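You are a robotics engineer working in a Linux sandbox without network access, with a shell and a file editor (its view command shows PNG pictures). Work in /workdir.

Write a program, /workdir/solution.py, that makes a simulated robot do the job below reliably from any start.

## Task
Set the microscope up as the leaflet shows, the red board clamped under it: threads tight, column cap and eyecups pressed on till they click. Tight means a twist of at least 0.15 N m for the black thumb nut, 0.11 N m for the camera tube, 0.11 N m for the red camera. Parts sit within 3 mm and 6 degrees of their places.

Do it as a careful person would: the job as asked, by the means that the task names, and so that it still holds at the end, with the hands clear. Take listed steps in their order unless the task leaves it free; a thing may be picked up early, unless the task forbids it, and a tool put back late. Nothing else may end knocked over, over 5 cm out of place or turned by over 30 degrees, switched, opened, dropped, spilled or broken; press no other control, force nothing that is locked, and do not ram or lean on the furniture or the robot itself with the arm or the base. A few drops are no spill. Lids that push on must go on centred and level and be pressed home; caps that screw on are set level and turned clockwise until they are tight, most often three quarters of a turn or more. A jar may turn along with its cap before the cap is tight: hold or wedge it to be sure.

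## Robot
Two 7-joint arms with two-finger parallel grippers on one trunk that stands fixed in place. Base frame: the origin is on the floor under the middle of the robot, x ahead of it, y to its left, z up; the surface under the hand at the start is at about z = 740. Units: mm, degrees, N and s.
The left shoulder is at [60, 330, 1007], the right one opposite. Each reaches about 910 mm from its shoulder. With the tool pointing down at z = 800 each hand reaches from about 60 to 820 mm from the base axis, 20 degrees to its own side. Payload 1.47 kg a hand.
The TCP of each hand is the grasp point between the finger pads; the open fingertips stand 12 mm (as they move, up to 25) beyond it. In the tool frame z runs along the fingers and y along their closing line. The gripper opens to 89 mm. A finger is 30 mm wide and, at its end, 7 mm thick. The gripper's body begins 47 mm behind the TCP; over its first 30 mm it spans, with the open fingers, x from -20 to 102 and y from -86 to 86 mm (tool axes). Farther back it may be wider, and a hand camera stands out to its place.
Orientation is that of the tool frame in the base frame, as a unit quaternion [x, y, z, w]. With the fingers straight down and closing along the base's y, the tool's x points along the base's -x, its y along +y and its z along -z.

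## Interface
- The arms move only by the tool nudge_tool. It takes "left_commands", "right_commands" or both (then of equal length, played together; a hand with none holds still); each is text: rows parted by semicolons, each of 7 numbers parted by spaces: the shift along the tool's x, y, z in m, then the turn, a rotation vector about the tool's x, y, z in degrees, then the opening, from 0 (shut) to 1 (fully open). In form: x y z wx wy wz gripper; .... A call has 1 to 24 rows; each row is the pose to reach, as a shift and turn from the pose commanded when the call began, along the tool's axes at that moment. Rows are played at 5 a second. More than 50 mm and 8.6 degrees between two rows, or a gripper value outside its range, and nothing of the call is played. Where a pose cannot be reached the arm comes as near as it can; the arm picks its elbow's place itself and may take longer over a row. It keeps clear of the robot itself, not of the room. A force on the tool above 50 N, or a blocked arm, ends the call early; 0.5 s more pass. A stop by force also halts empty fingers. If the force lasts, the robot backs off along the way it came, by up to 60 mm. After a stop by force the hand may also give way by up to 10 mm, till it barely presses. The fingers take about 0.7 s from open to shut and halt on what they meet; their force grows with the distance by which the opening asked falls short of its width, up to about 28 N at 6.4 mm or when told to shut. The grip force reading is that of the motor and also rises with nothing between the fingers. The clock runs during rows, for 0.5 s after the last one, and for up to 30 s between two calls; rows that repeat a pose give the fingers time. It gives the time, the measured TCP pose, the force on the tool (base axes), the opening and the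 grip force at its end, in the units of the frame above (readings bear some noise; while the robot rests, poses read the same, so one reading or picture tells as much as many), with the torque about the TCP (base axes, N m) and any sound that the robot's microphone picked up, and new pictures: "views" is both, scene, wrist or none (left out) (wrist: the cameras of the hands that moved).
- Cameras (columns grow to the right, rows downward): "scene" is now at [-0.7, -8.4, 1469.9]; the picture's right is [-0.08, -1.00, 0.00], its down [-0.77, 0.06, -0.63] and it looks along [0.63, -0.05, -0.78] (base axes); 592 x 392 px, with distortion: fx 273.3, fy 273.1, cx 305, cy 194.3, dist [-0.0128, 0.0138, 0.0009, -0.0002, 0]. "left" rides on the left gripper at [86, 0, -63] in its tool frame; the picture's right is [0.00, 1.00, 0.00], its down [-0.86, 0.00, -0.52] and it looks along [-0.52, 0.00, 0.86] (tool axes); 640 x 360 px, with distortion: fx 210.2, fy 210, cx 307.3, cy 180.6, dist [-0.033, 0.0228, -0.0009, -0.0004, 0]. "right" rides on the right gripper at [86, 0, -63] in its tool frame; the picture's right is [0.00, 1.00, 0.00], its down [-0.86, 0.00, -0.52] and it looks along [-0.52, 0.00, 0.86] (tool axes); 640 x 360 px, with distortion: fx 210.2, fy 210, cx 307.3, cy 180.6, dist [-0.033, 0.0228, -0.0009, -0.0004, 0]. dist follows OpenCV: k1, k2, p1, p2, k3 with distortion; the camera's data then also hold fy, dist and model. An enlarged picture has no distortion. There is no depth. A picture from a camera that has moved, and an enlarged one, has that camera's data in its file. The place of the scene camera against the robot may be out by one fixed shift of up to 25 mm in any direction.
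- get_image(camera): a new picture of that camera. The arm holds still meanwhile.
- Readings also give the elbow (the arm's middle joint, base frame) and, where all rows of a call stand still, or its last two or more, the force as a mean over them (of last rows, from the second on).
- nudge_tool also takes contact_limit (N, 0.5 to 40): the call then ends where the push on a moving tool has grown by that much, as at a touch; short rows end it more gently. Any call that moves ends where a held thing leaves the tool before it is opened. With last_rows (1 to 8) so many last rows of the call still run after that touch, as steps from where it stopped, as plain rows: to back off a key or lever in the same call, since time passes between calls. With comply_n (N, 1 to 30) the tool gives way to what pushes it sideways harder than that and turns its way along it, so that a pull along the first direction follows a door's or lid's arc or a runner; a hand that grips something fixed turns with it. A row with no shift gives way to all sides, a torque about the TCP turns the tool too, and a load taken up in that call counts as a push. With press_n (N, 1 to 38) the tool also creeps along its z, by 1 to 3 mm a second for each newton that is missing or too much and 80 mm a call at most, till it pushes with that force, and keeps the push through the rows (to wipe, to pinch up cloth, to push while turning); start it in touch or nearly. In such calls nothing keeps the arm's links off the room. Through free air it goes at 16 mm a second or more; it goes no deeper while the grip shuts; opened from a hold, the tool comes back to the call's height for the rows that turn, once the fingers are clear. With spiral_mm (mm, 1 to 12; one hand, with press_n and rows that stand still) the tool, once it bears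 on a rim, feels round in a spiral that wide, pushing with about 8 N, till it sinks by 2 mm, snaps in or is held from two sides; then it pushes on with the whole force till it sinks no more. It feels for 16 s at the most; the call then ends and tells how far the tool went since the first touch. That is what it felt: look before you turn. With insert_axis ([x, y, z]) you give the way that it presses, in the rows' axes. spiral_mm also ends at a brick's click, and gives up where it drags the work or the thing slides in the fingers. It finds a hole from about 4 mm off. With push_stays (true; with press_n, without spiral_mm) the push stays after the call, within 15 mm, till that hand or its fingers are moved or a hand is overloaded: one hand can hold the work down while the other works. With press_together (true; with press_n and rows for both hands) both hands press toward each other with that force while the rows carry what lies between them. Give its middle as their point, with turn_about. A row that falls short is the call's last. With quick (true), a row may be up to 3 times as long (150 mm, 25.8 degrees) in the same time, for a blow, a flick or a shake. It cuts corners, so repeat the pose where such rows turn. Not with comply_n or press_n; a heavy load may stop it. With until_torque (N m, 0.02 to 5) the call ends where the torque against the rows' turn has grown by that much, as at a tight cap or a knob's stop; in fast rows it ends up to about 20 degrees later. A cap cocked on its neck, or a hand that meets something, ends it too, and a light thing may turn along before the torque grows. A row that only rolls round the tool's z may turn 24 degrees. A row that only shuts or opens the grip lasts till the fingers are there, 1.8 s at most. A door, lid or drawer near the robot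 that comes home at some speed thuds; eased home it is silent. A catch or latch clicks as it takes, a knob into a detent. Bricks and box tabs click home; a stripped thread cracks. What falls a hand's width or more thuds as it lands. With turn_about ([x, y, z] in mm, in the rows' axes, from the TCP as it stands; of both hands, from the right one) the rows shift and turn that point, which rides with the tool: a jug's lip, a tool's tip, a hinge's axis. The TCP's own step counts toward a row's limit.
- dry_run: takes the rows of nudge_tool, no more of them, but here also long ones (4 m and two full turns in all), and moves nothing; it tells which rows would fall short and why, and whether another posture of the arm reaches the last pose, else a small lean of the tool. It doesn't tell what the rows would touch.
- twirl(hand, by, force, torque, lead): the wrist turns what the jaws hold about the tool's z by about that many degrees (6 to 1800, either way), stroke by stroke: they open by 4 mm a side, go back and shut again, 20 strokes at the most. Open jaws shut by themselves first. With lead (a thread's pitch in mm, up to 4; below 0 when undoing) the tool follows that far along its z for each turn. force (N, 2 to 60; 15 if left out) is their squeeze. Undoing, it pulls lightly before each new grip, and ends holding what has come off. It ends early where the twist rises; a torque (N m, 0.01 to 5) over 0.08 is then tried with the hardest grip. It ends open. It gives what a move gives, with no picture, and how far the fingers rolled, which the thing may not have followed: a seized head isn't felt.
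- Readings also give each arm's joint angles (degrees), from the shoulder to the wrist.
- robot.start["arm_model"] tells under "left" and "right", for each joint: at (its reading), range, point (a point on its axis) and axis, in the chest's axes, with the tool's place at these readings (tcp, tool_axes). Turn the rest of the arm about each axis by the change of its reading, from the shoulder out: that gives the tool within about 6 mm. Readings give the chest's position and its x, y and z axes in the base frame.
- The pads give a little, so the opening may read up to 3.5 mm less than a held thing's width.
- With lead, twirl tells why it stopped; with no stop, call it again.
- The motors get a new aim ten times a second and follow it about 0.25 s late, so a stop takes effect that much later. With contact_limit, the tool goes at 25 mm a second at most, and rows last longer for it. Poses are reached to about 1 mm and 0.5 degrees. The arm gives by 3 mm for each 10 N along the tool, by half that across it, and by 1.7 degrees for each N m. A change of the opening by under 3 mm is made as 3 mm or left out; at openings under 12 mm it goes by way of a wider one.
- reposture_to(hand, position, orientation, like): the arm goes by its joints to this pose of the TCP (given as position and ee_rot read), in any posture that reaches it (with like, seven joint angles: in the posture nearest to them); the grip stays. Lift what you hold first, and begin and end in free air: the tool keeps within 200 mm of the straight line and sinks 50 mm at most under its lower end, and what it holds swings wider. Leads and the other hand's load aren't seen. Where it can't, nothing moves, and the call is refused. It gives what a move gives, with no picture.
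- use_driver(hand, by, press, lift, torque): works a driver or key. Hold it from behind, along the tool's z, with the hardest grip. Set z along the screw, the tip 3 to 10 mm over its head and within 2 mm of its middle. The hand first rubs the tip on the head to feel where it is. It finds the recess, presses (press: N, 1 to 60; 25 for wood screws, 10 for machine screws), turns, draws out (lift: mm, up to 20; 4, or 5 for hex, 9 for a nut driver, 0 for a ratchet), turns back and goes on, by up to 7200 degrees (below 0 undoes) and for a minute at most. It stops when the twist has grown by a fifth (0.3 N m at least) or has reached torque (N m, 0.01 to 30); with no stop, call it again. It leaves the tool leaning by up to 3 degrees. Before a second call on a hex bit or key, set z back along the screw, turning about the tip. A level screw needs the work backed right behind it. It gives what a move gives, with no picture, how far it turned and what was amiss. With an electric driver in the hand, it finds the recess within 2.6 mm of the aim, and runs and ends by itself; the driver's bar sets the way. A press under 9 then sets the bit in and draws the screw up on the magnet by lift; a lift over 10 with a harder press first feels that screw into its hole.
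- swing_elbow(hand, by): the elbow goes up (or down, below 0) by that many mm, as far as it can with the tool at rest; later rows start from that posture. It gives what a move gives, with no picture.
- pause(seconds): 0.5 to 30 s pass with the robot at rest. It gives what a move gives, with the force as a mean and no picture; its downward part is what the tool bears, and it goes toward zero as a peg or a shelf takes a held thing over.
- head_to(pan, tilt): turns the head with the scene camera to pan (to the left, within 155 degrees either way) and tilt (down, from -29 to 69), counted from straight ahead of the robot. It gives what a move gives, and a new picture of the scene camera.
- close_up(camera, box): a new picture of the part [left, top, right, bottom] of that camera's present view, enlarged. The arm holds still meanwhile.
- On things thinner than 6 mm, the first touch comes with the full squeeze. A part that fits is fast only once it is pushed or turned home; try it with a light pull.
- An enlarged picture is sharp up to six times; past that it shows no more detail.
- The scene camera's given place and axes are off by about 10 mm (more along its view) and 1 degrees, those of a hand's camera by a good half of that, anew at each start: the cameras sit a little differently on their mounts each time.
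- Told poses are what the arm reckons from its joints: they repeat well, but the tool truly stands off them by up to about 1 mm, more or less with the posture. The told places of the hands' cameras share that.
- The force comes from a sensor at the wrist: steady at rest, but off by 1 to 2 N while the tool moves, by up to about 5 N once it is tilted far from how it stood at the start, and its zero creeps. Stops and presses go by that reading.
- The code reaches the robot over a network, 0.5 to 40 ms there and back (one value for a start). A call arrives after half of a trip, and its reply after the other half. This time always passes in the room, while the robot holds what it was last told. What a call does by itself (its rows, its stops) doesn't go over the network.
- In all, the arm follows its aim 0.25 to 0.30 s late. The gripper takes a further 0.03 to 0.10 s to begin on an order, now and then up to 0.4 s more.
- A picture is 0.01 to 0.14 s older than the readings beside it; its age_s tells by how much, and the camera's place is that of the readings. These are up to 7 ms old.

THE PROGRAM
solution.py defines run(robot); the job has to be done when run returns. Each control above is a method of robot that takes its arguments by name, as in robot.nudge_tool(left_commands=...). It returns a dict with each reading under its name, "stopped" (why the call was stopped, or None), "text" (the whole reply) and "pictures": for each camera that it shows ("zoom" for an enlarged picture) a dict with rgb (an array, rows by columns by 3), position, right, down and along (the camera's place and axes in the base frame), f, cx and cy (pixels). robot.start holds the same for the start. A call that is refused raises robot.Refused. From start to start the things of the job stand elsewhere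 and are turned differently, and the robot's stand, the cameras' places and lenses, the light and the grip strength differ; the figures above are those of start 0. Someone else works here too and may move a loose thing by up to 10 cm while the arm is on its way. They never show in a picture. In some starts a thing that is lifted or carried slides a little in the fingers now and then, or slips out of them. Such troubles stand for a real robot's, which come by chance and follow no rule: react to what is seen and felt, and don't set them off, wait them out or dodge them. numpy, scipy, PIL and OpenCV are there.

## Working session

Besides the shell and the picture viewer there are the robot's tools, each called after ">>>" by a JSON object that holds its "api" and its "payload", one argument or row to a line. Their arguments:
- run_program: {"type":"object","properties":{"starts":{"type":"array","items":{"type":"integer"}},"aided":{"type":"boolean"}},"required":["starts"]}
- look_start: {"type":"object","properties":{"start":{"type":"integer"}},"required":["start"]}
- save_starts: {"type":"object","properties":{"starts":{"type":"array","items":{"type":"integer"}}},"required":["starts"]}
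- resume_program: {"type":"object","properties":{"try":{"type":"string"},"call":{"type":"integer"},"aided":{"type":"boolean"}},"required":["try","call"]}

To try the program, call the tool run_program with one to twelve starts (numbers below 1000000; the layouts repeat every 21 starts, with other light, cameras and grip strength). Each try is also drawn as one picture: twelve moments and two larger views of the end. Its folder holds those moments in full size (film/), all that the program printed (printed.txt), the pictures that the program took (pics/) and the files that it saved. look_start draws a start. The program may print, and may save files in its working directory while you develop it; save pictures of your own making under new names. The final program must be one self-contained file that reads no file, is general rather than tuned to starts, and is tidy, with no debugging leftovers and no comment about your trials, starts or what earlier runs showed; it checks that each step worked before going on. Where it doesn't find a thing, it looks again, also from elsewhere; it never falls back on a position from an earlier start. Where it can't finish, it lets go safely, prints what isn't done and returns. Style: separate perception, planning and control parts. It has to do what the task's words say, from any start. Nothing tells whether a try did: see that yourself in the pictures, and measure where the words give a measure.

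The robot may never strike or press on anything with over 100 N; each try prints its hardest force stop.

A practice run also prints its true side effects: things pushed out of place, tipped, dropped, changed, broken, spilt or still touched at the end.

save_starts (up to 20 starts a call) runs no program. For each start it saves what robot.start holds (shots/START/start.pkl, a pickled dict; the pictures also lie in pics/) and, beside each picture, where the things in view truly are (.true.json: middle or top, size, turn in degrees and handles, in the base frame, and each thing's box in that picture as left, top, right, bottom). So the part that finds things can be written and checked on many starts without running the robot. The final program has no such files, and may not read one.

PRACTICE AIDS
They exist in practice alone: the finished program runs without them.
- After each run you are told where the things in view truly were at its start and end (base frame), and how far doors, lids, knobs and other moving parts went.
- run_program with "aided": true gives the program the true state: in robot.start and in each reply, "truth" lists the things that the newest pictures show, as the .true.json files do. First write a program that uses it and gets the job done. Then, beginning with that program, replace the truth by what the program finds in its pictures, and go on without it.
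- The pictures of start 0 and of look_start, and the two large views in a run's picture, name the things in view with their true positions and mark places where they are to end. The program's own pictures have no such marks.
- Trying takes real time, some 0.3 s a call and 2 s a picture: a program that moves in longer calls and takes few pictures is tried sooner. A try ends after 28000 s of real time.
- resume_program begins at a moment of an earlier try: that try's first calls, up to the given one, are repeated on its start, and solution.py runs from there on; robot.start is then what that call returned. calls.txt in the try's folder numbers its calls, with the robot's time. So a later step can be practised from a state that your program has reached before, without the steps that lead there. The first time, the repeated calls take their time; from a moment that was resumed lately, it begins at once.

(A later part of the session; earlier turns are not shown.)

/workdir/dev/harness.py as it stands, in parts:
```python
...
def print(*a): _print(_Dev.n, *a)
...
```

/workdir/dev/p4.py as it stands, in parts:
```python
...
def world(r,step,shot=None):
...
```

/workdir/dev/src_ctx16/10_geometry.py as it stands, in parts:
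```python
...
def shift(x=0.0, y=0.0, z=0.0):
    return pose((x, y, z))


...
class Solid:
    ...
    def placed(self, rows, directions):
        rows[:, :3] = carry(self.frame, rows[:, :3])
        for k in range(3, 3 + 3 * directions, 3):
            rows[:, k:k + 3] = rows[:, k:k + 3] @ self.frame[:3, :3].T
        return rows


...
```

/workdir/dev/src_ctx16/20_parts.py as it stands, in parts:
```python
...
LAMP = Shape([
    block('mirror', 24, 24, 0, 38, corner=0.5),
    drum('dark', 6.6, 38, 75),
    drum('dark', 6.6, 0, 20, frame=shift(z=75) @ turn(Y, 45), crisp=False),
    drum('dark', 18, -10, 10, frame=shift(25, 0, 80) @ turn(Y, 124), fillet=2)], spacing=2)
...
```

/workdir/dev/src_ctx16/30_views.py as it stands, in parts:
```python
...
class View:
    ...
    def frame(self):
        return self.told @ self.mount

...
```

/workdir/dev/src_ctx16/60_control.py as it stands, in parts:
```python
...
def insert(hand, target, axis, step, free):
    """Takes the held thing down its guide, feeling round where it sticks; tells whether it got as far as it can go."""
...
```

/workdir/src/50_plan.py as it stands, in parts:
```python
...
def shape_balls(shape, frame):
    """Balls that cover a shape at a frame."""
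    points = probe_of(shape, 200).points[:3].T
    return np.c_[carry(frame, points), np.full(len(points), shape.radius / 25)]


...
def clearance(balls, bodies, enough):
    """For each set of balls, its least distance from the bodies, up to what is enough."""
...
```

```bash
cd /workdir; cat src/45_scene.py src/60_control.py
```

```text
# =====================================================================================
# Perception: what is known of the table, kept up to date by close looks
# =====================================================================================

FIXTURES = [kind for kind in KINDS.values() if not kind.loose]


class Scene:
    def __init__(self):
        self.things, self.placed, self.sighted, self.outline = [], {}, set(), None

    def others(self, *things):
        return [thing for thing in self.things if thing not in things]

    def loose(self, kind):
        return [thing for thing in self.things if thing.kind is kind and thing not in self.placed.values()]

    def evidence(self, views, explained):
        evidence = [Evidence(view, self.outline) for view in views]
        for item, body in product(evidence, explained):
            item.explain(body)
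        return evidence

    def find_fixtures(self, views, finger_views):
        """Finds the table and what stands fixed on it, and with their help how the cameras sit."""
        cameras = {view.camera for view in views}
        for camera in cameras:
            camera.table_colour = table_colour_of([view for view in views if view.camera is camera])
            calibrate_mount([view for view in finger_views if view.camera is camera])
        self.outline = table_outline(self.evidence(views, ()))
        evidence = self.evidence(views, ())
        self.things = [guess.thing for guess in find_things(FIXTURES, evidence, self.outline)]
        for leaflet in self.loose(KINDS['leaflet']):
            slid = [Guess(Thing(leaflet.kind, leaflet.frame @ shift(y=slide))) for slide in range(-96, 97, 12)]
            leaflet.frame = best_of(slid, self.evidence(views, self.others(leaflet)), self.others(leaflet)).thing.frame
        self.placed = {thing.kind.name: thing for thing in self.things if thing.kind.name == 'base'}
        flat = [thing for thing in self.things if thing.kind.name != 'leaflet']
        sightings = [(thing, view) for thing in flat for view in views_of(thing, evidence, len(views))]
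        sightings += [(view.cover[0], view.uncovered()) for view in finger_views]
        unknowns = [FreeMount(camera.mount) for camera in cameras]
        unknowns += [FreeBody([thing], (8, 8, 0.5, 0.1, 0.1, 3)) for thing in flat]
        fit_edges(sightings, unknowns, stages=COARSE_TO_FINE + COARSE_TO_FINE[-1:])

    def find_loose(self, kinds, views):
        """Keeps the loose things that are still where they were and seeks the rest; tells whether all are sure."""
        fixed = [thing for thing in self.things if not thing.kind.loose or thing in self.placed.values()]
        evidence, missing, kept, unsure = self.evidence(views, fixed), list(kinds), [], []
        for thing in self.others(*fixed):
            guess = best_of([Guess(Thing(thing.kind, thing.frame))], evidence, self.others(thing))
            still = thing.kind.apart(thing.frame, guess.thing.frame)[0] < 4
            if still and guess.support * guess.poise > Guess.SURE and guess.share > 0.1 and thing.kind in missing:
                kept.append(thing)
                missing.remove(thing.kind)
            else:
                unsure.append(replace(guess, thing=thing))
        for item, thing in product(evidence, kept):
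            item.explain(thing)
        found = find_things(missing, evidence, self.outline, fixed + kept)
        for guess in found:
            self.settle(guess.thing, guess.thing.centre + Z)
        elsewhere = [old for old in unsure if all(
            new.thing.kind is not old.thing.kind or old.thing.kind.apart(old.thing.frame, new.thing.frame)[0] > 12
            for new in found)]
        ranked = [(guess.support, guess.thing) for guess in found]
        ranked += [(max(old.support * old.poise, Guess.SURE * (old.thing in self.sighted)), old.thing) for old in elsewhere]
        doubts = 0
        for support, thing in sorted(ranked, key=lambda item: -item[0]):
            if thing.kind in missing:
                missing.remove(thing.kind)
                kept.append(thing)
                doubts += support < Guess.SURE
        self.things = fixed + kept
        return not missing and not doubts

    def settle(self, thing, eye):
        """Takes a thing that is seen nearly in a stable attitude, or nearly on a top, to be so; gives its slack."""
        slack = np.array([1.5, 1.5, 1.5, 2, 2, 2.0])
        if thing.kind.unrest(thing.frame) < 3:
            thing.frame, slack[3:5] = thing.kind.levelled(thing.frame), 0.01
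        corners = carry(thing.frame, thing.shape.hull)
        foot = corners[corners[:, 2] < corners[:, 2].min() + 0.3].mean(axis=0)
        fixtures = [other for other in self.things if not other.kind.loose]
        tops = [top for top in TOPS if all(other.distance([[*foot[:2], top + 3]])[0] > -1.5 for other in fixtures)]
        rise = min((top - corners[:, 2].min() for top in tops), key=abs, default=np.inf)
        if -3.5 < rise < 9:
            sight = unit(eye - thing.centre)
            thing.frame, slack[2] = moved(thing.frame, sight * rise / max(sight[2], 0.5)), 0.05
        return slack

    def refit(self, thing, views):
        """Fits a lying thing to close views; tells whether it is there."""
        def scouted(frame, spread):
            trial = Thing(kind, frame)
            return Guess(trial, support=scout_edges([trial], views, np.array(spread), others)).weigh(evidence).prop(others)

        def worth(guess):
            return guess.support * guess.poise

        def credit(guess):
            return max(guess.support - 0.15, 0) * guess.poise * len(visible_edges(guess.thing, views[-1], others)[0])

        kind, others = thing.kind, self.others(thing)
        evidence = self.evidence(views, others)
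        frames = [thing.frame, kind.levelled(thing.frame)][:1 + (kind.unrest(thing.frame) > 1.5)]
        guess = max((scouted(frame, (2.5, 2.5, 1.5, 1.5, 1.5, 3)) for frame in frames), key=worth)
        if worth(guess) < Guess.CLEAR:
            rivals = variants(kind, thing.frame, evidence, True)
            best_of(rivals, evidence, others)
            guess = max([guess, *(rival for rival in rivals if worth(rival) > 1.15 * worth(guess))], key=worth)
        if thing not in self.sighted or worth(guess) < Guess.CLEAR:
            rivals = [scouted(frame, (2.5, 2.5, 2.5, 6, 6, 3)) for frame in lookalikes(guess.thing, views[-1].eye)]
            guess = max([guess, *(rival for rival in rivals if credit(rival) > 1.1 * credit(guess))], key=credit)
        if guess.support < (Guess.FAIR if guess.share > 0.02 else Guess.SURE if thing in self.sighted else Guess.CLEAR):
            return False
        thing.frame = kind.righted(guess.thing.frame)
        heed_mark(thing, evidence)
        heed_hollow(thing, views[-1], others)
        scout_edges([thing], views[-1:], self.settle(thing, views[-1].eye), others)
        self.sighted.add(thing)
        return True

    def refit_held(self, thing, view):
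        """Fits a thing between the pads, where it can only have turned or slid, far only downward; tells if it is seen."""
        def scouted(frame, scale):
            trial, spread = Thing(thing.kind, frame), np.array([2 * scale, 0.3, scale, 0.3, 2 * scale, 0.3])
            return Guess(trial, support=scout_edges([trial], [view], spread, others, tool)).weigh(evidence)

        def credit(rival):
            distance, angle = thing.kind.apart(rival.thing.frame, thing.frame)
            enough = np.clip(2.2 * first.support, Guess.FAIR, Guess.CLEAR) if distance > 6 else Guess.LIKELY
            possible = angle < 20 and (rival.thing.centre - thing.centre) @ down > -4
            paler = first.support > Guess.FAIR and rival.share < first.share - 0.03
            return rival.support * (1 - distance / 300) if possible and rival.support > enough and not paler else 0

        tool, others = view.tool, self.others(thing)
        evidence, down = self.evidence([view], others), unit(tool[:3, 1] * tool[2, 1] - Z)
        guess = first = scouted(thing.frame, 1)
        if first.support < 1.3 * Guess.CLEAR:
            slid = [] if thing.kind.soft else [moved(thing.frame, slide * down) for slide in range(3, 41, 4)]
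            slid += [climb(thing.shape, frame, evidence, (5, 0, 5, 0, 8, 0), axes=tool[:3, :3]) for frame in slid[::3]]
            rival = max([scouted(thing.frame, 2.5), *(scouted(frame, 1.5) for frame in slid)], key=credit)
            if credit(rival) > 1.25 * first.support:
                guess = max([rival, *(scouted(rival.thing.frame, scale) for scale in (1, 2))], key=credit)
        if guess.support > Guess.LIKELY:
            thing.frame = guess.thing.frame
        return guess.support > Guess.LIKELY

    def refit_stand(self, views):
        """Fits what has been set up so far as a whole, along with the arm's own error; tells whether it is there."""
        stand = list(self.placed.values())
        base = stand[0].frame
        upright = shift(*base[:2, 3], TABLE) @ turn(Z, heading(base[:3, 0])) @ inverse(base)
        expected, best = [upright @ thing.frame for thing in stand], 0.0
        for scale in (1, 3, 8):
            trials = [Thing(thing.kind, frame) for thing, frame in zip(stand, expected)]
            spread = np.array([2 * scale, 2 * scale, 1.2, 0.12, 0.12, 0.7 * scale])
            support = scout_edges(trials, views, spread, self.others(*stand))
            if support > max(1.2 * best, Guess.LIKELY):
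                best = support
                for thing, trial in zip(stand, trials):
                    thing.frame = trial.frame
            if best > Guess.SURE:
                break
        return best > 0

    def refit_placed(self, things, views, play):
        """Fits a thing on the microscope, with those that it bears, within its play (mm; across, along its z)."""
        spread = np.array([play[0], play[0], play[1], 1.2 * play[0], 1.2 * play[0], 1.5 * play[0]])
        return scout_edges(things, views, spread, self.others(*things), things[0].frame @ pose(things[0].shape.centre))

    def refit_seated(self, thing, views):
        """Fits a thing that has just been let go, which may have missed its seat; gives the share of its edges seen."""
        expected, best, frame = thing.frame, 0.0, thing.frame
        for plays in ([(1.5, 0.8)], [(3, 2), (1.5, 0.8)], [(4.5, 2.5), (1.5, 0.8)]):
            thing.frame = expected
            support = [self.refit_placed([thing], views, play) for play in plays][-1]
            if support > 1.2 * best:
                best, frame = support, thing.frame
        thing.frame = frame
        return best


# =====================================================================================
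# Control: one hand, with its camera and its senses
# =====================================================================================

class Trouble(Exception):
    """Something went otherwise than planned."""


class NoLeg(Trouble):
    """No way is known to move a thing on."""


class Slip(Trouble):
    """The fingers have lost what they held."""


def surroundings(body, margin):
    """Points round the body, as far as the margin from it."""
    points = carry(body.frame, body.shape.hull)
    return np.vstack([points + margin * side * axis for side in SIDES for axis in (X, Y, Z)])


def square(frame, reach):
    return carry(frame, [(x * reach, y * reach, 0) for x, y in CORNERS])


class Hand:
    """The aim is where the tool would be without a load; the rows of a call count from there."""

    MOST_ROWS, SWING, GIVE = 24, 7.0, np.array([0.15, 0.15, 0.3])

    def __init__(self, robot, limb):
        self.robot, self.limb, self.name = robot, limb, limb.name
        self.read(robot.start)
        self.camera = Camera(robot.start['pictures'][self.name], self.frame)
        self.aim, self.opening, self.clicked = self.frame, WIDEST, False
        self.load = self.held = None

    def read(self, reply):
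        def reading(name):
            return np.array(reply[f'{self.name}_{name}'], float)
        self.frame = pose(reading('position'), Rotation.from_quat(reading('ee_rot')).as_matrix())
        self.force, self.torque, self.width = reading('wrist_force'), reading('ft_torque'), float(reading('grip_width'))
        self.elbow, self.angles = reading('elbow'), reading('joint angles')
        self.stopped, self.text = reply['stopped'], reply['text']

    def nudge(self, frames, **options):
        twists = [twist_of(inverse(self.aim) @ frame) / (1000, 1000, 1000, 1, 1, 1) for frame in frames]
        rows = ';'.join(' '.join(f'{value:.5f}' for value in (*twist, self.opening / WIDEST)) for twist in twists)
        try:
            self.read(self.robot.nudge_tool(**{f'{self.name}_commands': rows}, **options))
        except self.robot.Refused as refusal:
            raise Trouble(f'a move was refused: {refusal}') from None
        heard = self.text.partition('heard:')[2].partition('\n')[0]
        self.clicked |= 'snap' in heard or 'click' in heard
        if self.load:
            self.load.frame = self.frame @ self.held
            if self.width < 1.5 or 'left the tool' in self.text:
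                self.aim, self.load = self.frame, None
                raise Slip('it slipped out of the fingers')

    def play(self, frames, loaded=False, **options):
        """Sends the tool through the frames; tells whether it got to the last without a stop."""
        while len(frames):
            frames = [*self.steps(self.aim, frames[0], 48, 8.5), *frames[1:]]
            part, frames = frames[:self.MOST_ROWS], frames[self.MOST_ROWS:]
            self.nudge(part, **options)
            distance, angle = gap(part[-1], self.frame)
            if self.stopped or 'press_n' in options or distance > (15 if loaded else 2) or angle > 3:
                self.aim = self.frame
            else:
                self.aim = part[-1] if loaded else blend(part[-1], self.frame, 0.5)
            if self.stopped or distance > 15:
                return False
        return True

    @staticmethod
    def steps(start, end, stride, swing=SWING):
        distance, angle = gap(start, end)
        count = int(max(distance / stride, angle / swing)) + 1
        return [blend(start, end, (k + 1) / count) for k in range(count)]

    def glide(self, target, stride=30.0, **options):
        done = self.play(self.steps(self.aim, target, stride), **options)
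        return self.glide(target, stride, **options) if 'left the tool' in self.text else done

    def travel(self, target, bodies):
        """Takes the tool, with what it holds, to the target round the bodies."""
        balls = hand_balls(round(max(self.opening, self.width)), 12)
        if self.load:
            balls = np.vstack([balls, shape_balls(self.load.shape, self.held)])
        bodies = [body for body in bodies if body is not self.load]
        states = find_way(self.limb, self.aim, target, balls, bodies, bool(self.load))
        if states is None:
            raise Trouble('there is no free way')
        frames = self.limb.along(states, 30 if self.load else 40, self.SWING)
        for part in np.array_split(frames, 3 if angle_between(target[:3, 2], -Z) > 40 else 1):
            if not self.play(part):
                self.limb.shunned.append(target)
                raise Trouble('the arm did not get there')
            if self.elbow[2] < self.limb.shoulder[2]:
                with suppress(self.robot.Refused):
                    self.read(self.robot.swing_elbow(hand=self.name, by=80))

    def take_posture(self, frame, angles):
        """Goes to the frame by the joints, so that they end near these angles; tells whether it could."""
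        with suppress(self.robot.Refused):
            self.read(self.robot.reposture_to(
                hand=self.name, position=frame[:3, 3].tolist(), like=angles.tolist(),
                orientation=Rotation.from_matrix(frame[:3, :3]).as_quat().tolist()))
            self.aim = self.frame
            return True
        return False

    def unwind(self):
        """Brings the joints home, the elbow up and out; a wrist that has flipped over goes first, bit by bit."""
        joints = self.limb.joints
        if not self.take_posture(self.limb.home, joints.HOME) and self.angles[5] < 0:
            for angles in np.linspace(self.angles, np.r_[self.angles[:4], joints.HOME[4:]], 9)[1:]:
                self.take_posture(joints.links(angles)[0], angles)
            self.take_posture(self.limb.home, joints.HOME)

    def set_opening(self, opening):
        self.opening, self.load = float(np.clip(opening, 0, WIDEST)), None
        self.play([self.aim], loaded=True)

    def push(self, direction, newtons, rows, **options):
        """Creeps along the direction till the tool pushes with this force."""
        self.play([self.aim] * rows, press_n=newtons, insert_axis=(direction @ self.aim[:3, :3]).tolist(), **options)

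    def bend(self, free):
        """How far the arm is bent by the force that has come on top of the free one."""
        return self.aim[:3, :3] @ (self.GIVE * ((self.force - free) @ self.aim[:3, :3]))

    def bear(self, force):
        """Moves by as much as the arm has to bend for the force on the tool to become this."""
        self.play([moved(self.aim, self.bend(force))] * 3, loaded=True)

    def relax(self, free):
        """Gives way till the tool no longer pushes."""
        for _ in range(3):
            if np.linalg.norm(self.force - free) > 4:
                self.bear(free)
        self.aim = self.frame

    def moment_about(self, frame):
        """The torque (N m) on the tool about the frame's z."""
        return (self.torque + np.cross(self.frame[:3, 3] - frame[:3, 3], self.force) / 1000) @ frame[:3, 2]

    def view(self, box):
        picture = self.robot.close_up(camera=self.name, box=[int(round(side)) for side in box])['pictures']['zoom']
        self.camera.align(picture, self.frame)
        return View(picture, self.camera, self.width)

    def view_of(self, points):
        return self.view(self.camera.box_round(carry(inverse(self.frame), points)))


# =====================================================================================
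# Control: moves that go by feel
# =====================================================================================

def lower(hand, target, axis, guided, beyond=3.5):
    """Lowers the tool along the axis till it bears, slowly where it may touch; gives its height over the target."""
    heights = sorted({*np.arange(guided + 3, guided - 4, -1.2), *np.linspace(guided - 4, 3, 8 * (guided > 12)),
                      *np.arange(min(3, guided - 4), -beyond, -1.0)}, reverse=True)
    if hand.glide(moved(target, axis * (guided + 5)), stride=5, contact_limit=8):
        hand.play([moved(target, axis * height) for height in heights], contact_limit=5)
    return (hand.frame - target)[:3, 3] @ axis


def insert(hand, target, axis, step, free):
    """Takes the held thing down its guide, feeling round where it sticks; tells whether it got as far as it can go."""
    def astray():
        return gap(level_with(hand.frame, pose(target[:3, 3]) @ aligned(pose(), axis)), target)[0] > 4.5

    enough = 3.5 if not (step.twist or step.press) else min(step.guided + 2, 9.5)
    left = lower(hand, target, axis, step.guided, 3.5 if step.drop else 5)
    for _ in range(4 * (step.guided > 3)):
        if not enough - 1 < left < step.guided + 3.5 or astray():
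            break
        bend = hand.bend(free)
        hand.glide(moved(hand.aim, bend - axis * (bend @ axis)))
        hand.push(-axis, 10, 3, spiral_mm=4)
        hand.relax(free)
        before, left = left, (hand.frame - target)[:3, 3] @ axis
        if left > before - 1.5:
            break
    return left < enough and not astray()


def press(hand, target, axis, line):
    """Sets the fingertips down along the axis and presses against the line, harder and harder, till something clicks."""
    free = hand.force
    lower(hand, target, axis, 9)
    for newtons in (10, 15, 20, 24, 28, 32, 35, 38, 40, 41, 42, 42):
        if not hand.clicked and gap(hand.frame, target)[0] < 11:
            hand.bear(free + newtons * line)
    hand.relax(free)
    hand.glide(moved(target, 30 * axis), stride=10)


class Screwing:
    """Runs a held thing down its thread stroke by stroke, and tightens it in small turns."""

    NUDGE, SLACK, DRAG = 3.0, 0.06, 0.12
    SNUG, RISE = 0.04, 0.004

    def __init__(self, hand, step, visit, free):
        self.hand, self.step, self.visit, self.free = hand, step, visit, free
        self.thing, self.tool, self.width = hand.load, inverse(hand.held), hand.width
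        self.start, self.angle = hand.aim @ hand.held, 0.0
        self.idles, self.twists = [], [0.0] * 3

    def turn_to(self, angle, pace=8.2, **options):
        angles = np.linspace(self.angle, angle, int(abs(angle - self.angle) / pace) + 2)[1:]
        done = self.hand.play([self.start @ turn(Z, -each) @ self.tool for each in angles], loaded=True, **options)
        self.angle = angle if done else -twist_of(inverse(self.start) @ self.hand.aim @ inverse(self.tool))[5]
        return done

    def centre(self):
        """Shifts the axis to where the fingers feel it."""
        across = self.hand.bend(self.free) @ self.start[:3, :3] * (1, 1, 0)
        self.start = self.start @ pose(0.7 * across.clip(-1, 1))

    def engage(self):
        """Makes the first stroke slowly and under a light push, so that the thread takes."""
        hand, axis = self.hand, self.visit.frame[:3, 2]
        for _ in range(3):
            if abs((hand.force - self.free) @ axis - 3.5) > 1.5:
                hand.bear(self.free + 4 * axis)
        self.start = hand.aim @ hand.held
        self.turn_to(STROKE, 4, until_torque=0.15)

    def regrip(self):
        """Goes back for another stroke, noting what the sensor reads with open fingers at both its ends."""
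        hand = self.hand
        hand.set_opening(self.visit.opening)
        if self.angle < STROKE - 20:
            self.turn_to(STROKE)
        at_end, height = hand.moment_about(self.start), carry(inverse(self.visit.frame), self.start[:3, 3])[2]
        self.start = self.start @ shift(z=-self.step.lead * STROKE / 360 * (height > -1.5))
        self.turn_to(0)
        self.idles.append((hand.moment_about(self.start), at_end))
        self.free = hand.force
        hand.set_opening(0)
        if hand.width < self.width - 4:
            raise Slip('it is no longer on its thread')
        self.centre()

    def feel(self):
        """The twist (N m) with which the thing resists, as the median of the last readings."""
        idle = np.interp(self.angle, (0, STROKE), np.mean(self.idles[-5:], axis=0))
        self.twists.append(self.hand.moment_about(self.start) - idle)
        return np.median(self.twists[-3:])

    def run(self, enough):
        """Turns till the twist is more than enough, or stays level as the fingers slip; gives that twist."""
        strokes = int(360 / STROKE * (self.step.guided / self.step.lead + 2))
        self.engage()
        careful = 6 * (self.angle < STROKE)
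        self.regrip()
        for _ in range(strokes + 400):
            if self.angle > STROKE - 1:
                if len(self.idles) > strokes:
                    break
                self.regrip()
            if careful:
                self.turn_to(min(self.angle + self.NUDGE, STROKE))
            elif not self.turn_to(STROKE, until_torque=0.1):
                careful = 6
            twist = self.feel()
            self.thing.frame = self.start @ turn(Z, -self.angle)
            if twist > enough:
                return twist
            if np.sum(np.greater(self.twists[-30:], self.DRAG)) >= 24:
                return np.median(self.twists[-15:])
            careful = 5 if twist > self.SLACK or self.twists[-1] > 1.5 * self.SLACK else max(careful - 1, 0)
            if not careful:
                self.centre()
        return 0.0

    def tighten(self):
        twist = self.run(1.5 * self.step.twist)
        print(f'{self.step.name}: turned with {twist:.2f} N m')
        return twist > self.step.twist

    def snug(self):
        """Turns till the thing bears, and back till it only just does; tells whether it came to bear."""
        twist = self.run(0.07)
        self.turn_to(self.angle - np.clip((twist - self.SNUG) / self.RISE, 0, 25))
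        return twist > self.SNUG
```

```bash
cd /workdir; cp -r src dev/src_ctx17; sed -n 1,220p src/20_parts.py; cat dev/p4.py
```

```text
# =====================================================================================
# The things: shapes in mm, each with its origin under its axis and x toward the column
# =====================================================================================

TABLE = 740.0
TOPS = TABLE + np.array([0, 6, 13, 20])
SIDES = (1, -1)
CORNERS = list(product(SIDES, SIDES))

DECK, COLUMN_X, COLUMN_TOP, SOCKET_Y, STUD_Y = 20.0, 97.0, 216.0, 96.0, 44.0
PORT = shift(17.4, 0, 62)
MOUTHS = [shift(-46.7, 31 * side, 81.7) @ turn(Y, -30) for side in SIDES]

BASE = Shape([
    block('pale', 190, 240, 3.5, DECK, x=35, corner=16),
    block('pale', 48, 48, DECK, 27, x=COLUMN_X),
    block('pale', 42, 42, 27, 30, x=COLUMN_X),
    block('metal', 26, 26, 30, COLUMN_TOP, x=COLUMN_X, fillet=1),
    *(solid for a, b in CORNERS for solid in (
        block('dark', 3, 16, DECK, 24.7, x=29 * a, y=56.5 * b),
        block('dark', 16, 3, DECK, 24.7, x=18.5 * a, y=67 * b),
        block('dark', 3.4, 25, DECK, 35.7, x=14.7 * b, y=SOCKET_Y * a),
        block('dark', 25, 3.4, DECK, 35.7, y=SOCKET_Y * a + 14.7 * b)))], spacing=4)
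HOLDER = Shape([
    block('blue', 52, 128, 0, 14, fillet=0.8),
    *(drum('metal', 6, 14, 35, y=STUD_Y * a, fillet=1) for a in SIDES),
    *(block('blue', 2, 9, 14, 20.3, x=9.5 * a, y=56 * b) for a, b in CORNERS)])
BOARD = Shape([
    block('red', 34, 62, 0, 1.8, corner=3),
    block('dark', 14, 14, 1.8, 3.2, y=13),
    block('metal', 22, 22, 1.8, 4, y=-9, corner=1.5)], spacing=2)
CLAMP = Shape([
    block('metal', 16, 34, 0, 8, fillet=0.8, bore=4, round_bore=True),
    drum('dark', 8, 1, 7, crisp=False)], spacing=2)
NUT = Shape([drum('dark', 14.8, 0, 4, bore=4), drum('dark', 24, 4, 13, bore=3.2, fillet=0.8)], spacing=2)
SLEEVE = Shape([block('dark', 38, 38, 0, 110, bore=15.3, fillet=0.4), block('dark', 33, 33, 2.2, 107.8, bore=13.5)])
ARM = Shape([
    block('pale', 52, 52, 0, 60, bore=15.2, fillet=0.6),
    block('pale', 38, 40.5, 9, 31, x=-45, fillet=0.6),
    drum('dark', 74, 12.4, 31, x=-COLUMN_X, bore=27.4, fillet=0.6),
    *(drum('dark', 34, 26.7, 40.6, frame=shift(-41, 0, 16.4) @ turn(X, 90 * a), fillet=1.2) for a in SIDES),
    *(block('pale', 11, 3.8, 31, 39, x=-54.6, y=9.2 * a) for a in SIDES)])
CAP = Shape([
    block('dark', 34, 34, 0, 14, bore=13.2),
    block('dark', 34, 34, 9.8, 14),
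    block('dark', 34, 34, 14, 16, flare=-2)], spacing=2)
ZOOM = Shape([
    drum('dark', 47.5, 0, 9.4, fillet=0.8),
    drum('pale', 54, 9.4, 49, fillet=3),
    drum('pale', 65.5, 49, 54, fillet=0.8),
    drum('dark', 56.4, 54, 86),
    block('pale', 46, 46, 86, 107.5, bore=18.8, fillet=0.3),
    block('red', 16, 9.4, 49, 53, x=38, fillet=0.5)])
HEAD = Shape([
    block('pale', 34, 34, 0, 19, x=2.6, fillet=1),
    block('pale', 61, 54, 19, 58, x=9, corner=6, fillet=6),
    block('pale', 31, 98, 22, 37, x=-27.3, corner=7, fillet=7),
    drum('dark', 30, -4, 0, frame=PORT),
    drum('metal', 20, 0, 7, frame=PORT, fillet=1.2),
    *(drum('dark', 30, -24.4, 0, frame=mouth, bore=12.5) for mouth in MOUTHS),
    *(drum('pale', 34.4, -44.4, -24.4, frame=mouth, fillet=1) for mouth in MOUTHS)])
EYEPIECE = Shape([
    drum('metal', 23, 0, 20, fillet=1.2),
    drum('dark', 30, 20, 24.4),
    drum('pale', 30, 24.4, 26.4),
    drum('dark', 30, 26.4, 42, fillet=0.5),
    drum('dark', 24, 42, 47.8, fillet=1.4),
    drum('glass', 17, 47.8, 48)], spacing=2)
EYECUP = Shape([drum('dark', 31, 0, 14, flare=2.5, bore=13)], spacing=2)
TUBE = Shape([drum('dark', 29, 0, 35, fillet=0.6), drum('metal', 20, 35, 41.5, fillet=1.2)], spacing=2)
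CAMERA = Shape([
    drum('metal', 30, 0, 7.3),
    block('red', 41.6, 41.6, 7.3, 43),
    block('red', 46, 41.6, 9.5, 40.8),
    block('red', 41.6, 46, 9.5, 40.8)])
LAMP = Shape([
    block('mirror', 24, 24, 0, 38, corner=0.5),
    drum('dark', 6.6, 38, 75),
    drum('dark', 6.6, 0, 20, frame=shift(z=75) @ turn(Y, 45), crisp=False),
    drum('dark', 18, -10, 10, frame=shift(25, 0, 80) @ turn(Y, 124), fillet=2)], spacing=2)

TRAY = Shape([block('grey', 137, 290, 0, 6), *(drum('grey', 5, 6, 15, x=-34, y=y) for y in (63, 119))], spacing=4)
NEST = Shape([
    block('grey', 128, 108, 0, 6),
    block('dark', 36, 36, 6, 6.5, x=22, crisp=False),
    *(block('grey', 8.7, 35, 6, 23, frame=shift(22) @ turn(Z, side) @ shift(22)) for side in range(0, 360, 90))],
    spacing=4)
REST = Shape([block('grey', 190, 95, 0, 6), block('grey', 30, 77, 6, 19, x=-46)], spacing=4)
LEAFLET = Shape([
    block('print', 3, 414, 0, 315, frame=turn(Y, 19)),
    block('print', 120, 414, 0, 150, frame=turn(Y, 19) @ shift(61.5), crisp=False)], spacing=6)


@dataclass(eq=False)
class Kind:
    """It is the same in as many turns as its symmetry tells; in as many as its guises, but for one painted mark.

    It mostly lies at one of its tilts, and at one of its perches over the table. A lid has a plain top this wide.
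    """
    name: str
    shape: Shape
    symmetry: int = 1
    loose: bool = True
    perches: tuple = (3,)
    tilts: tuple = (0,)
    reversible: bool = False
    soft: bool = False
    mark: str = None
    guises: int = 1
    lid: float = 0.0

    ROUND = 24

    @property
    def turns(self):
        """The turns about z that leave it looking the same."""
        return [turn(Z, 360 * k / self.symmetry) for k in range(self.symmetry)]

    @cached_property
    def rests(self):
        """Its stable attitudes on a level top, upright first, as frames under its centre."""
        ups = [Z]
        for up in self.shape.stable_ups() if self.loose else ():
            if min(angle_between(one, other) for one in self.alike(up) for other in ups) > 20:
                ups.append(up)
        tipped = [inverse(aligned(pose(), up)) for up in ups]
        lowest = [carry(tip, self.shape.hull)[:, 2].min() if self.loose else 0.0 for tip in tipped]
        middle = self.shape.skin[0].mean(axis=0)
        return [shift(*-carry(tip, middle)[:2], -low) @ tip for tip, low in zip(tipped, lowest)]

    @cached_property
    def ups(self):
        """All the directions, in its own frame, that point up in a stable attitude."""
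        return np.array([up for rest in self.rests for up in self.alike(rest[2, :3])])

    def alike(self, direction):
        return [carry(spin, direction * (1, side, side)) for spin in self.turns for side in SIDES[:1 + self.reversible]]

    def levelled(self, frame):
        """The frame turned about the thing's middle into the nearest stable attitude."""
        up, middle = frame[:3, :3] @ self.ups[(self.ups @ frame[2, :3]).argmax()], pose(carry(frame, self.shape.centre))
        return middle @ inverse(aligned(pose(), up)) @ inverse(middle) @ frame

    def unrest(self, frame):
        """By how many degrees it is out of the nearest stable attitude."""
        return gap(frame, self.levelled(frame))[1]

    def reversed(self, frame):
        return frame @ pose(self.shape.centre) @ turn(X, 180) @ pose(-self.shape.centre)

    def righted(self, frame):
        """The same place: with z up if the thing is the same upside down, and with y level if it is round."""
        if self.reversible and frame[2, 2] < 0:
            frame = self.reversed(frame)
        return frame @ turn(Z, heading(frame[2])) if self.symmetry == self.ROUND else frame

    def oddness(self, frame):
        """By how many degrees its tilt differs from the ways in which it mostly lies."""
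        return np.abs(np.subtract(self.tilts, angle_between(frame[:3, 2], Z))).min()

    def nearest(self, frame, model):
        """The frame for the same place that is most like the model."""
        if self.reversible and frame[:3, 2] @ model[:3, 2] < 0:
            frame = self.reversed(frame)
        if self.symmetry == self.ROUND:
            return frame @ turn(Z, heading(model[:3, 0] @ frame[:3, :3]))
        return min((frame @ spin for spin in self.turns), key=lambda like: gap(like, model)[1])

    def apart(self, first, second):
        """Distance and angle between two of its places, whichever way it is turned."""
        distance = np.linalg.norm(carry(first, self.shape.centre) - carry(second, self.shape.centre))
        if self.symmetry == self.ROUND:
            return distance, angle_between(first[:3, 2], second[:3, 2])
        return distance, min(gap(first @ spin, second)[1] for spin in self.turns)


class Thing(Body):
    def __init__(self, kind, frame):
        super().__init__(kind.shape, frame)
        self.kind = kind


KINDS = {kind.name: kind for kind in [
    Kind('base', BASE, loose=False),
    Kind('leaflet', LEAFLET, loose=False),
    Kind('tray', TRAY, loose=False),
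    Kind('nest', NEST, loose=False),
    Kind('rest', REST, loose=False),
    Kind('holder', HOLDER, 2),
    Kind('board', BOARD, perches=(2, 13), mark='dark', guises=2),
    Kind('clamp', CLAMP, 2, perches=(2, 13), reversible=True),
    Kind('nut', NUT, Kind.ROUND),
    Kind('sleeve', SLEEVE, 4, reversible=True),
    Kind('arm', ARM),
    Kind('cap', CAP, 4, lid=27),
    Kind('zoom', ZOOM, mark='red', guises=4),
    Kind('head', HEAD, tilts=(0, 34)),
    Kind('eyepiece', EYEPIECE, Kind.ROUND),
    Kind('eyecup', EYECUP, Kind.ROUND, soft=True),
    Kind('tube', TUBE, Kind.ROUND, tilts=(0, 90)),
    Kind('camera', CAMERA, 4),
    Kind('lamp', LAMP)]}

HAND_CAMERA = shift(86.17, 0, -62.26) @ turn(Y, -31.13) @ turn(Z, 90)
WIDEST = 88.8


def fingertip(width):
    """How far the fingertips stand beyond the TCP at this opening."""
    return np.sqrt(55 ** 2 - (width / 2 - 8.93) ** 2) - 29.74


def finger_solids(width):
    solids = []
    for side in SIDES:
        pad = shift(0, side * width / 2, fingertip(width)) @ turn(X, -90 * side)
        solids += [block('dark', 29.3, 38, 0, 1.95, frame=pad @ shift(y=20.1 * side), corner=3),
                   block('dark', 32, 40, 1.95, 6.9, frame=pad @ shift(y=20 * side), corner=3.9),
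                   block('dark', 17.9, 36, 6.9, 11.7, frame=pad @ shift(y=25.4 * side), corner=4)]
    return solids
"""p4.py RUN STEP [shot]: replays the planning of a step with the scene of a state or of a survey shot"""
from sh import *
import lib, collections
def world(r,step,shot=None):
    R=rec(r); st=R['states'][step]; sc=Scene(); sc.outline=np.array(st['outline'])
    sc.things=[Thing(KINDS[n],np.array(f)) for n,f in st['things']]; sc.placed={k:sc.things[i] for k,i in st['placed'].items()}
    if shot is not None:
        s=R['shots'][shot]; T=[Thing(KINDS[n],f) for n,f in s['things']+s['others']]
        sc.placed={k:min((t for t in T if t.kind is p.kind),key=lambda t:np.linalg.norm(t.centre-p.centre)) for k,p in sc.placed.items()}; sc.things=T
    for t in sc.things: t.frame=frame_of(twist_of(t.frame))
    S=R['start']; limbs=[Limb(n,Joints(S['arm_model'][n],S['chest position'])) for n in ('left','right')]
    return sc,Planner(limbs,sc),[s for s in STEPS if s.name==step][0]
def desc(l):
    def v(x):
        s=l.limb.state(x.tool); return '(%d,%d,%d l%d r%d o%d)'%(*x.frame[:3,3],np.hypot(*s[3:5]),l.limb.roll(x.tool)[1],x.opening)
    return '%s w%d g%d/%.1f %s>%s'%(l.limb.name,l.grasp.width,angle_between(l.grasp.tool[:3,2],-Z),l.grasp.cost,v(l.pick),v(l.put))
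def trace(verbose=True):
    why=[]; ow=lib.find_way; oc=Limb.copes; op=Planner.passable; orr=RouteSearch.route
    def fw(*a):
        r=ow(*a); why.append('way' if r is not None else 'NOWAY'); return r
    def cp(s,frames,bodies):
        r=oc(s,frames,bodies)
        if not r:
            A,P=(np.array(t) for t in zip(*s.joints.follow(frames))); sp=np.minimum(A-s.joints.low,s.joints.high-A); i,j=np.unravel_index(sp.argmin(),sp.shape)
            fa=np.insert(np.linspace(P[:,4],P[:,3],7,axis=1),3,55,axis=2)
            why.append('spare %.0f j%d=%.0f @%.0f%% j6min %.0f clear %.0f room %.0f'%(sp.min(),j+1,A[i,j],100*i/len(A),A[:,5].min(),clearance(fa,bodies,30).min(),clearance(fa,s.UNSEEN_ROOM,30).min()))
        return r
    def ps(s,leg,b):
        why.clear(); t=time.time(); r=op(s,leg,b)
        if verbose: print('   ','ok ' if r else 'BAD',desc(leg),' '.join(why),'%.1fs'%(time.time()-t),flush=True)
        return r
    def rt(s,*a):
        t=time.time(); print('  route',s.kind.name,len(s.stations),'stations; holds at source',np.isfinite(s.costs[0]).sum(),'goal',np.isfinite(s.costs[1]).sum(),flush=True); r=orr(s,*a); print('  ->%.1f'%r[0],r[1] and desc(r[1]),'visits',len(s.visits),'left at source',np.isfinite(s.costs[0]).sum(),'%.0fs'%(time.time()-t),flush=True); return r
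    lib.find_way=fw; Limb.copes=cp; Planner.passable=ps; RouteSearch.route=rt
if __name__=='__main__':
    sc,P,step=world(sys.argv[1],sys.argv[2],int(sys.argv[3]) if len(sys.argv)>3 else None); trace()
    for t in P.things_for(step)[:1]:
        print(t.kind.name,t.centre,'tilt',angle_between(t.frame[:3,2],Z),'near',[(o.kind.name,o.centre.round()) for o in sc.others(t) if o.distance([t.centre])[0]<110])
        P.first_leg(t,step,sc.others(t))
```

```bash
cd /workdir/dev; export OMP_NUM_THREADS=1 OPENBLAS_NUM_THREADS=1; cat > /tmp/l1.py <<'E'
import sys; sys.path.insert(0,'/workdir/dev')
from p4 import *
for run in ('033_start69','033_start78'):
  for name in ('left lamp','right lamp'):
    sc,P,step=world(run,name)
    seat=sc.placed['base'].frame@step.seat
    out=[]
    for h in (0,16,25,30,35,41,50,60):
        b=shape_balls(LAMP,seat@shift(z=h))[None]
        c={k:clearance(b,[t],60)[0] for k,t in sc.placed.items() if k!='base'}
        k=min(c,key=c.get); out.append('%d:%s %.1f'%(h,k,c[k]))
    print(run,name,out)
E
python3 /tmp/l1.py; cat lg.sh; grep -n "lamp" ../runs/033_start69/log.txt | head -40
```

```text
033_start69 left lamp ['0:holder 18.0', '16:holder 18.3', '25:left clamp 21.2', '30:left clamp 22.3', '35:arm 23.8', '41:arm 21.0', '50:arm 19.4', '60:arm 19.3']
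033_start69 right lamp ['0:holder 17.6', '16:holder 18.0', '25:right clamp 20.4', '30:right clamp 21.6', '35:right clamp 23.6', '41:arm 21.2', '50:arm 19.4', '60:arm 19.4']
033_start78 left lamp ['0:holder 17.9', '16:holder 18.2', '25:left clamp 21.1', '30:left clamp 22.3', '35:arm 23.7', '41:arm 20.9', '50:arm 19.2', '60:arm 19.1']
033_start78 right lamp ['0:holder 17.7', '16:holder 18.0', '25:right clamp 20.4', '30:right clamp 21.4', '35:right clamp 23.3', '41:arm 21.4', '50:arm 19.6', '60:arm 19.6']
#!/bin/bash
# lg.sh RUN [from-pattern] [to-pattern]
f=$( (ls -d /workdir/runs/$1 2>/dev/null || ls -d /workdir/runs/$1*) | head -1)/log.txt
sed -n "/${2:-== }/,/${3:-ZZZZ}/p" $f | grep -v '^ *File\|^    \|^Traceback' | cut -c1-${W:-300}
21: survey 210s True 24 leaflet(933 -281 870) t0; tray(496 -338 750) t0; rest(645 350 749) t0; nest(544 188 750) t0; board(526 -241 755) t0; nut(467 -147 747) t0; sleeve(706 126 795) t0; camera(775 -540 762) t0; zoom(459 65 794) t0; nut(526 -468 747) t0; clamp(535 -388 758) t6; lamp(778 -174 786) t0; eyepiece(437 314 764) t0; clamp(532 -320 758) t5; lamp(810 -6 786) t0; tube(790 -314 754) t90; holder(645 -260 758) t0; arm(732 353 778) t10; eyepiece(489 325 764) t0; head(553 187 790) t0; eyecup(490 -70 747) t0; cap(673 -374 748) t0; eyecup(744 -389 747) t0 shot 11
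75:== left clamp  call 76  real 370s
76: plan 0.4s clamp right w34 g7/0.6 (532,-320,753 l2 r177 o48)>(601,5,778 l7 r32 o41)
78: refit clamp True (531.3 -321.1 757.0) tilt 0.0 d (-0.4 -0.8 -0.8) a5.4 q(0.79 0.91 0.91) shot 30
80: refit clamp True (531.1 -320.4 757.0) tilt 0.0 d (-0.2 0.7 -0.0) a0.0 q(0.77 0.79) shot 31
99: placed clamp (0.6 0.0 0.4 -0.1 -0.7 -0.2) q(0.93 0.93 0.94 0.94 0.94) shot 39
103:== right clamp  call 97  real 401s
104: plan 1.0s clamp right w34 g7/0.6 (535,-387,754 l3 r168 o48)>(601,-83,779 l7 r202 o41)
106: refit clamp True (534.9 -387.8 757.0) tilt 0.0 d (-0.6 -0.0 -1.3) a6.0 q(0.78 0.90 0.91) shot 40
108: refit clamp True (534.5 -388.1 757.0) tilt 0.0 d (-0.4 -0.2 -0.0) a0.0 q(0.85 0.82) shot 41
126: placed clamp (0.8 -0.3 0.7 0.3 -1.5 -0.3) q(0.90 0.92 0.93 0.92 0.92) shot 49
196: survey 5s False 25 leaflet(933 -281 870) t0; tray(496 -338 750) t0; rest(645 350 749) t0; nest(544 188 750) t0; sleeve(706 126 795) t0; camera(775 -540 762) t0; zoom(459 65 794) t0; lamp(778 -174 786) t0; eyepiece(437 314 764) t0; lamp(810 -6 786) t0; tube(790 -314 754) t90; arm(732 353 778) t10; eyepiece(489 325 764) t0; head(553 187 790) t0; eyecup(490 -70 747) t0; cap(673 -374 748) t0; eyecup(744 -389 747) t0; nut(527 -468 747) t0; nut(714 318 753) t0 shot 76
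251: survey 2s True 24 leaflet(933 -281 870) t0; tray(496 -338 750) t0; rest(645 350 749) t0; nest(544 188 750) t0; sleeve(706 126 795) t0; camera(775 -540 762) t0; zoom(459 65 794) t0; lamp(778 -174 786) t0; eyepiece(437 314 764) t0; lamp(810 -6 786) t0; tube(790 -314 754) t90; arm(683 -250 770) t0; eyepiece(489 325 764) t0; head(553 187 790) t0; eyecup(490 -70 747) t0; eyecup(744 -389 747) t0; nut(527 -468 747) t0; cap(673 -372 748) t0 shot 104
289: survey 6s False 25 leaflet(933 -281 870) t0; tray(496 -338 750) t0; rest(645 350 749) t0; nest(544 188 750) t0; sleeve(706 126 795) t0; camera(775 -540 762) t0; zoom(459 65 794) t0; lamp(778 -174 786) t0; eyepiece(437 314 764) t0; lamp(810 -6 786) t0; tube(790 -314 754) t90; arm(683 -250 770) t0; eyepiece(489 325 764) t0; head(553 187 790) t0; eyecup(490 -70 747) t0; eyecup(744 -389 747) t0; nut(523 -465 747) t0; cap(673 -372 748) t0; nut(525 -473 752) t68 shot 129
382: plan 10.8s lamp left w33 g42/7.0 (806,-18,740 l42 r134 o47)>(459,397,740 l41 r46 o47)
383: plan 9.1s lamp left w33 g42/7.0 (806,-18,740 l42 r134 o47)>(459,397,740 l41 r46 o47)
387: refit lamp True (810.3 -8.2 786.2) tilt 0.0 d (0.5 -1.8 -0.0) a0.4 q(0.71 0.69) shot 153
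389: refit lamp True (810.0 -8.2 786.2) tilt 0.0 d (-0.3 -0.0 0.0) a0.5 q(0.68 0.77) shot 154
750:== left lamp  call 1000  real 2529s
751: plan 0.9s lamp left w24 g7/1.0 (459,397,740 l7 r22 o38)>(602,57,758 l8 r293 o31)
753: refit lamp True (472.1 404.0 786.2) tilt 0.0 d (1.0 0.5 0.0) a0.4 q(0.80 0.77) shot 243
755: refit lamp True (471.5 404.4 786.2) tilt 0.0 d (-0.6 0.4 0.0) a0.3 q(0.57 0.76) shot 244
786: survey 1s True 24 leaflet(933 -281 870) t0; tray(496 -338 750) t0; rest(645 350 749) t0; nest(544 188 750) t0; lamp(778 -174 786) t0; lamp(470 403 786) t0 shot 264
788: plan 1.0s lamp left w24 g7/1.0 (458,396,740 l8 r23 o38)>(602,57,759 l8 r293 o31)
790: refit lamp True (469.9 404.1 786.2) tilt 0.0 d (0.3 0.7 0.0) a1.9 q(0.81 0.78) shot 265
792: refit lamp True (470.6 403.3 786.2) tilt 0.0 d (0.7 -0.7 0.0) a0.0 q(0.58 0.78) shot 266
861: survey 0s True 24 leaflet(933 -281 870) t0; tray(496 -338 750) t0; rest(645 350 749) t0; nest(544 188 750) t0; lamp(778 -174 786) t0; lamp(471 403 786) t0 shot 300
863: plan 0.9s lamp left w24 g7/1.0 (459,397,740 l7 r21 o38)>(601,57,759 l8 r293 o31)
865: refit lamp True (470.7 404.0 786.2) tilt 0.0 d (0.1 0.7 -0.0) a0.2 q(0.82 0.80) shot 301
867: refit lamp True (471.2 404.1 786.2) tilt 0.0 d (0.5 0.1 0.0) a0.1 q(0.83 0.78) shot 302
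883: placed lamp (-0.6 0.3 1.2 0.0 0.6 0.2) q(0.67 0.69 0.69 0.69 0.69) shot 308
888:== right lamp  call 1138  real 2895s
889: plan 1.2s lamp right w24 g27/2.2 (777,-187,740 l28 r16 o38)>(602,-134,758 l28 r25 o31)
891: refit lamp True (779.7 -174.8 786.2) tilt 0.0 d (1.5 -0.4 0.0) a0.2 q(0.69 0.68) shot 309
893: refit lamp True (779.7 -175.2 786.4) tilt 0.0 d (-0.0 -0.4 0.2) a0.4 q(0.61 0.65) shot 310
908: placed lamp (0.2 -0.5 0.7 -0.5 -0.3 0.0) q(0.78 0.80 0.80 0.79 0.79) shot 316
```

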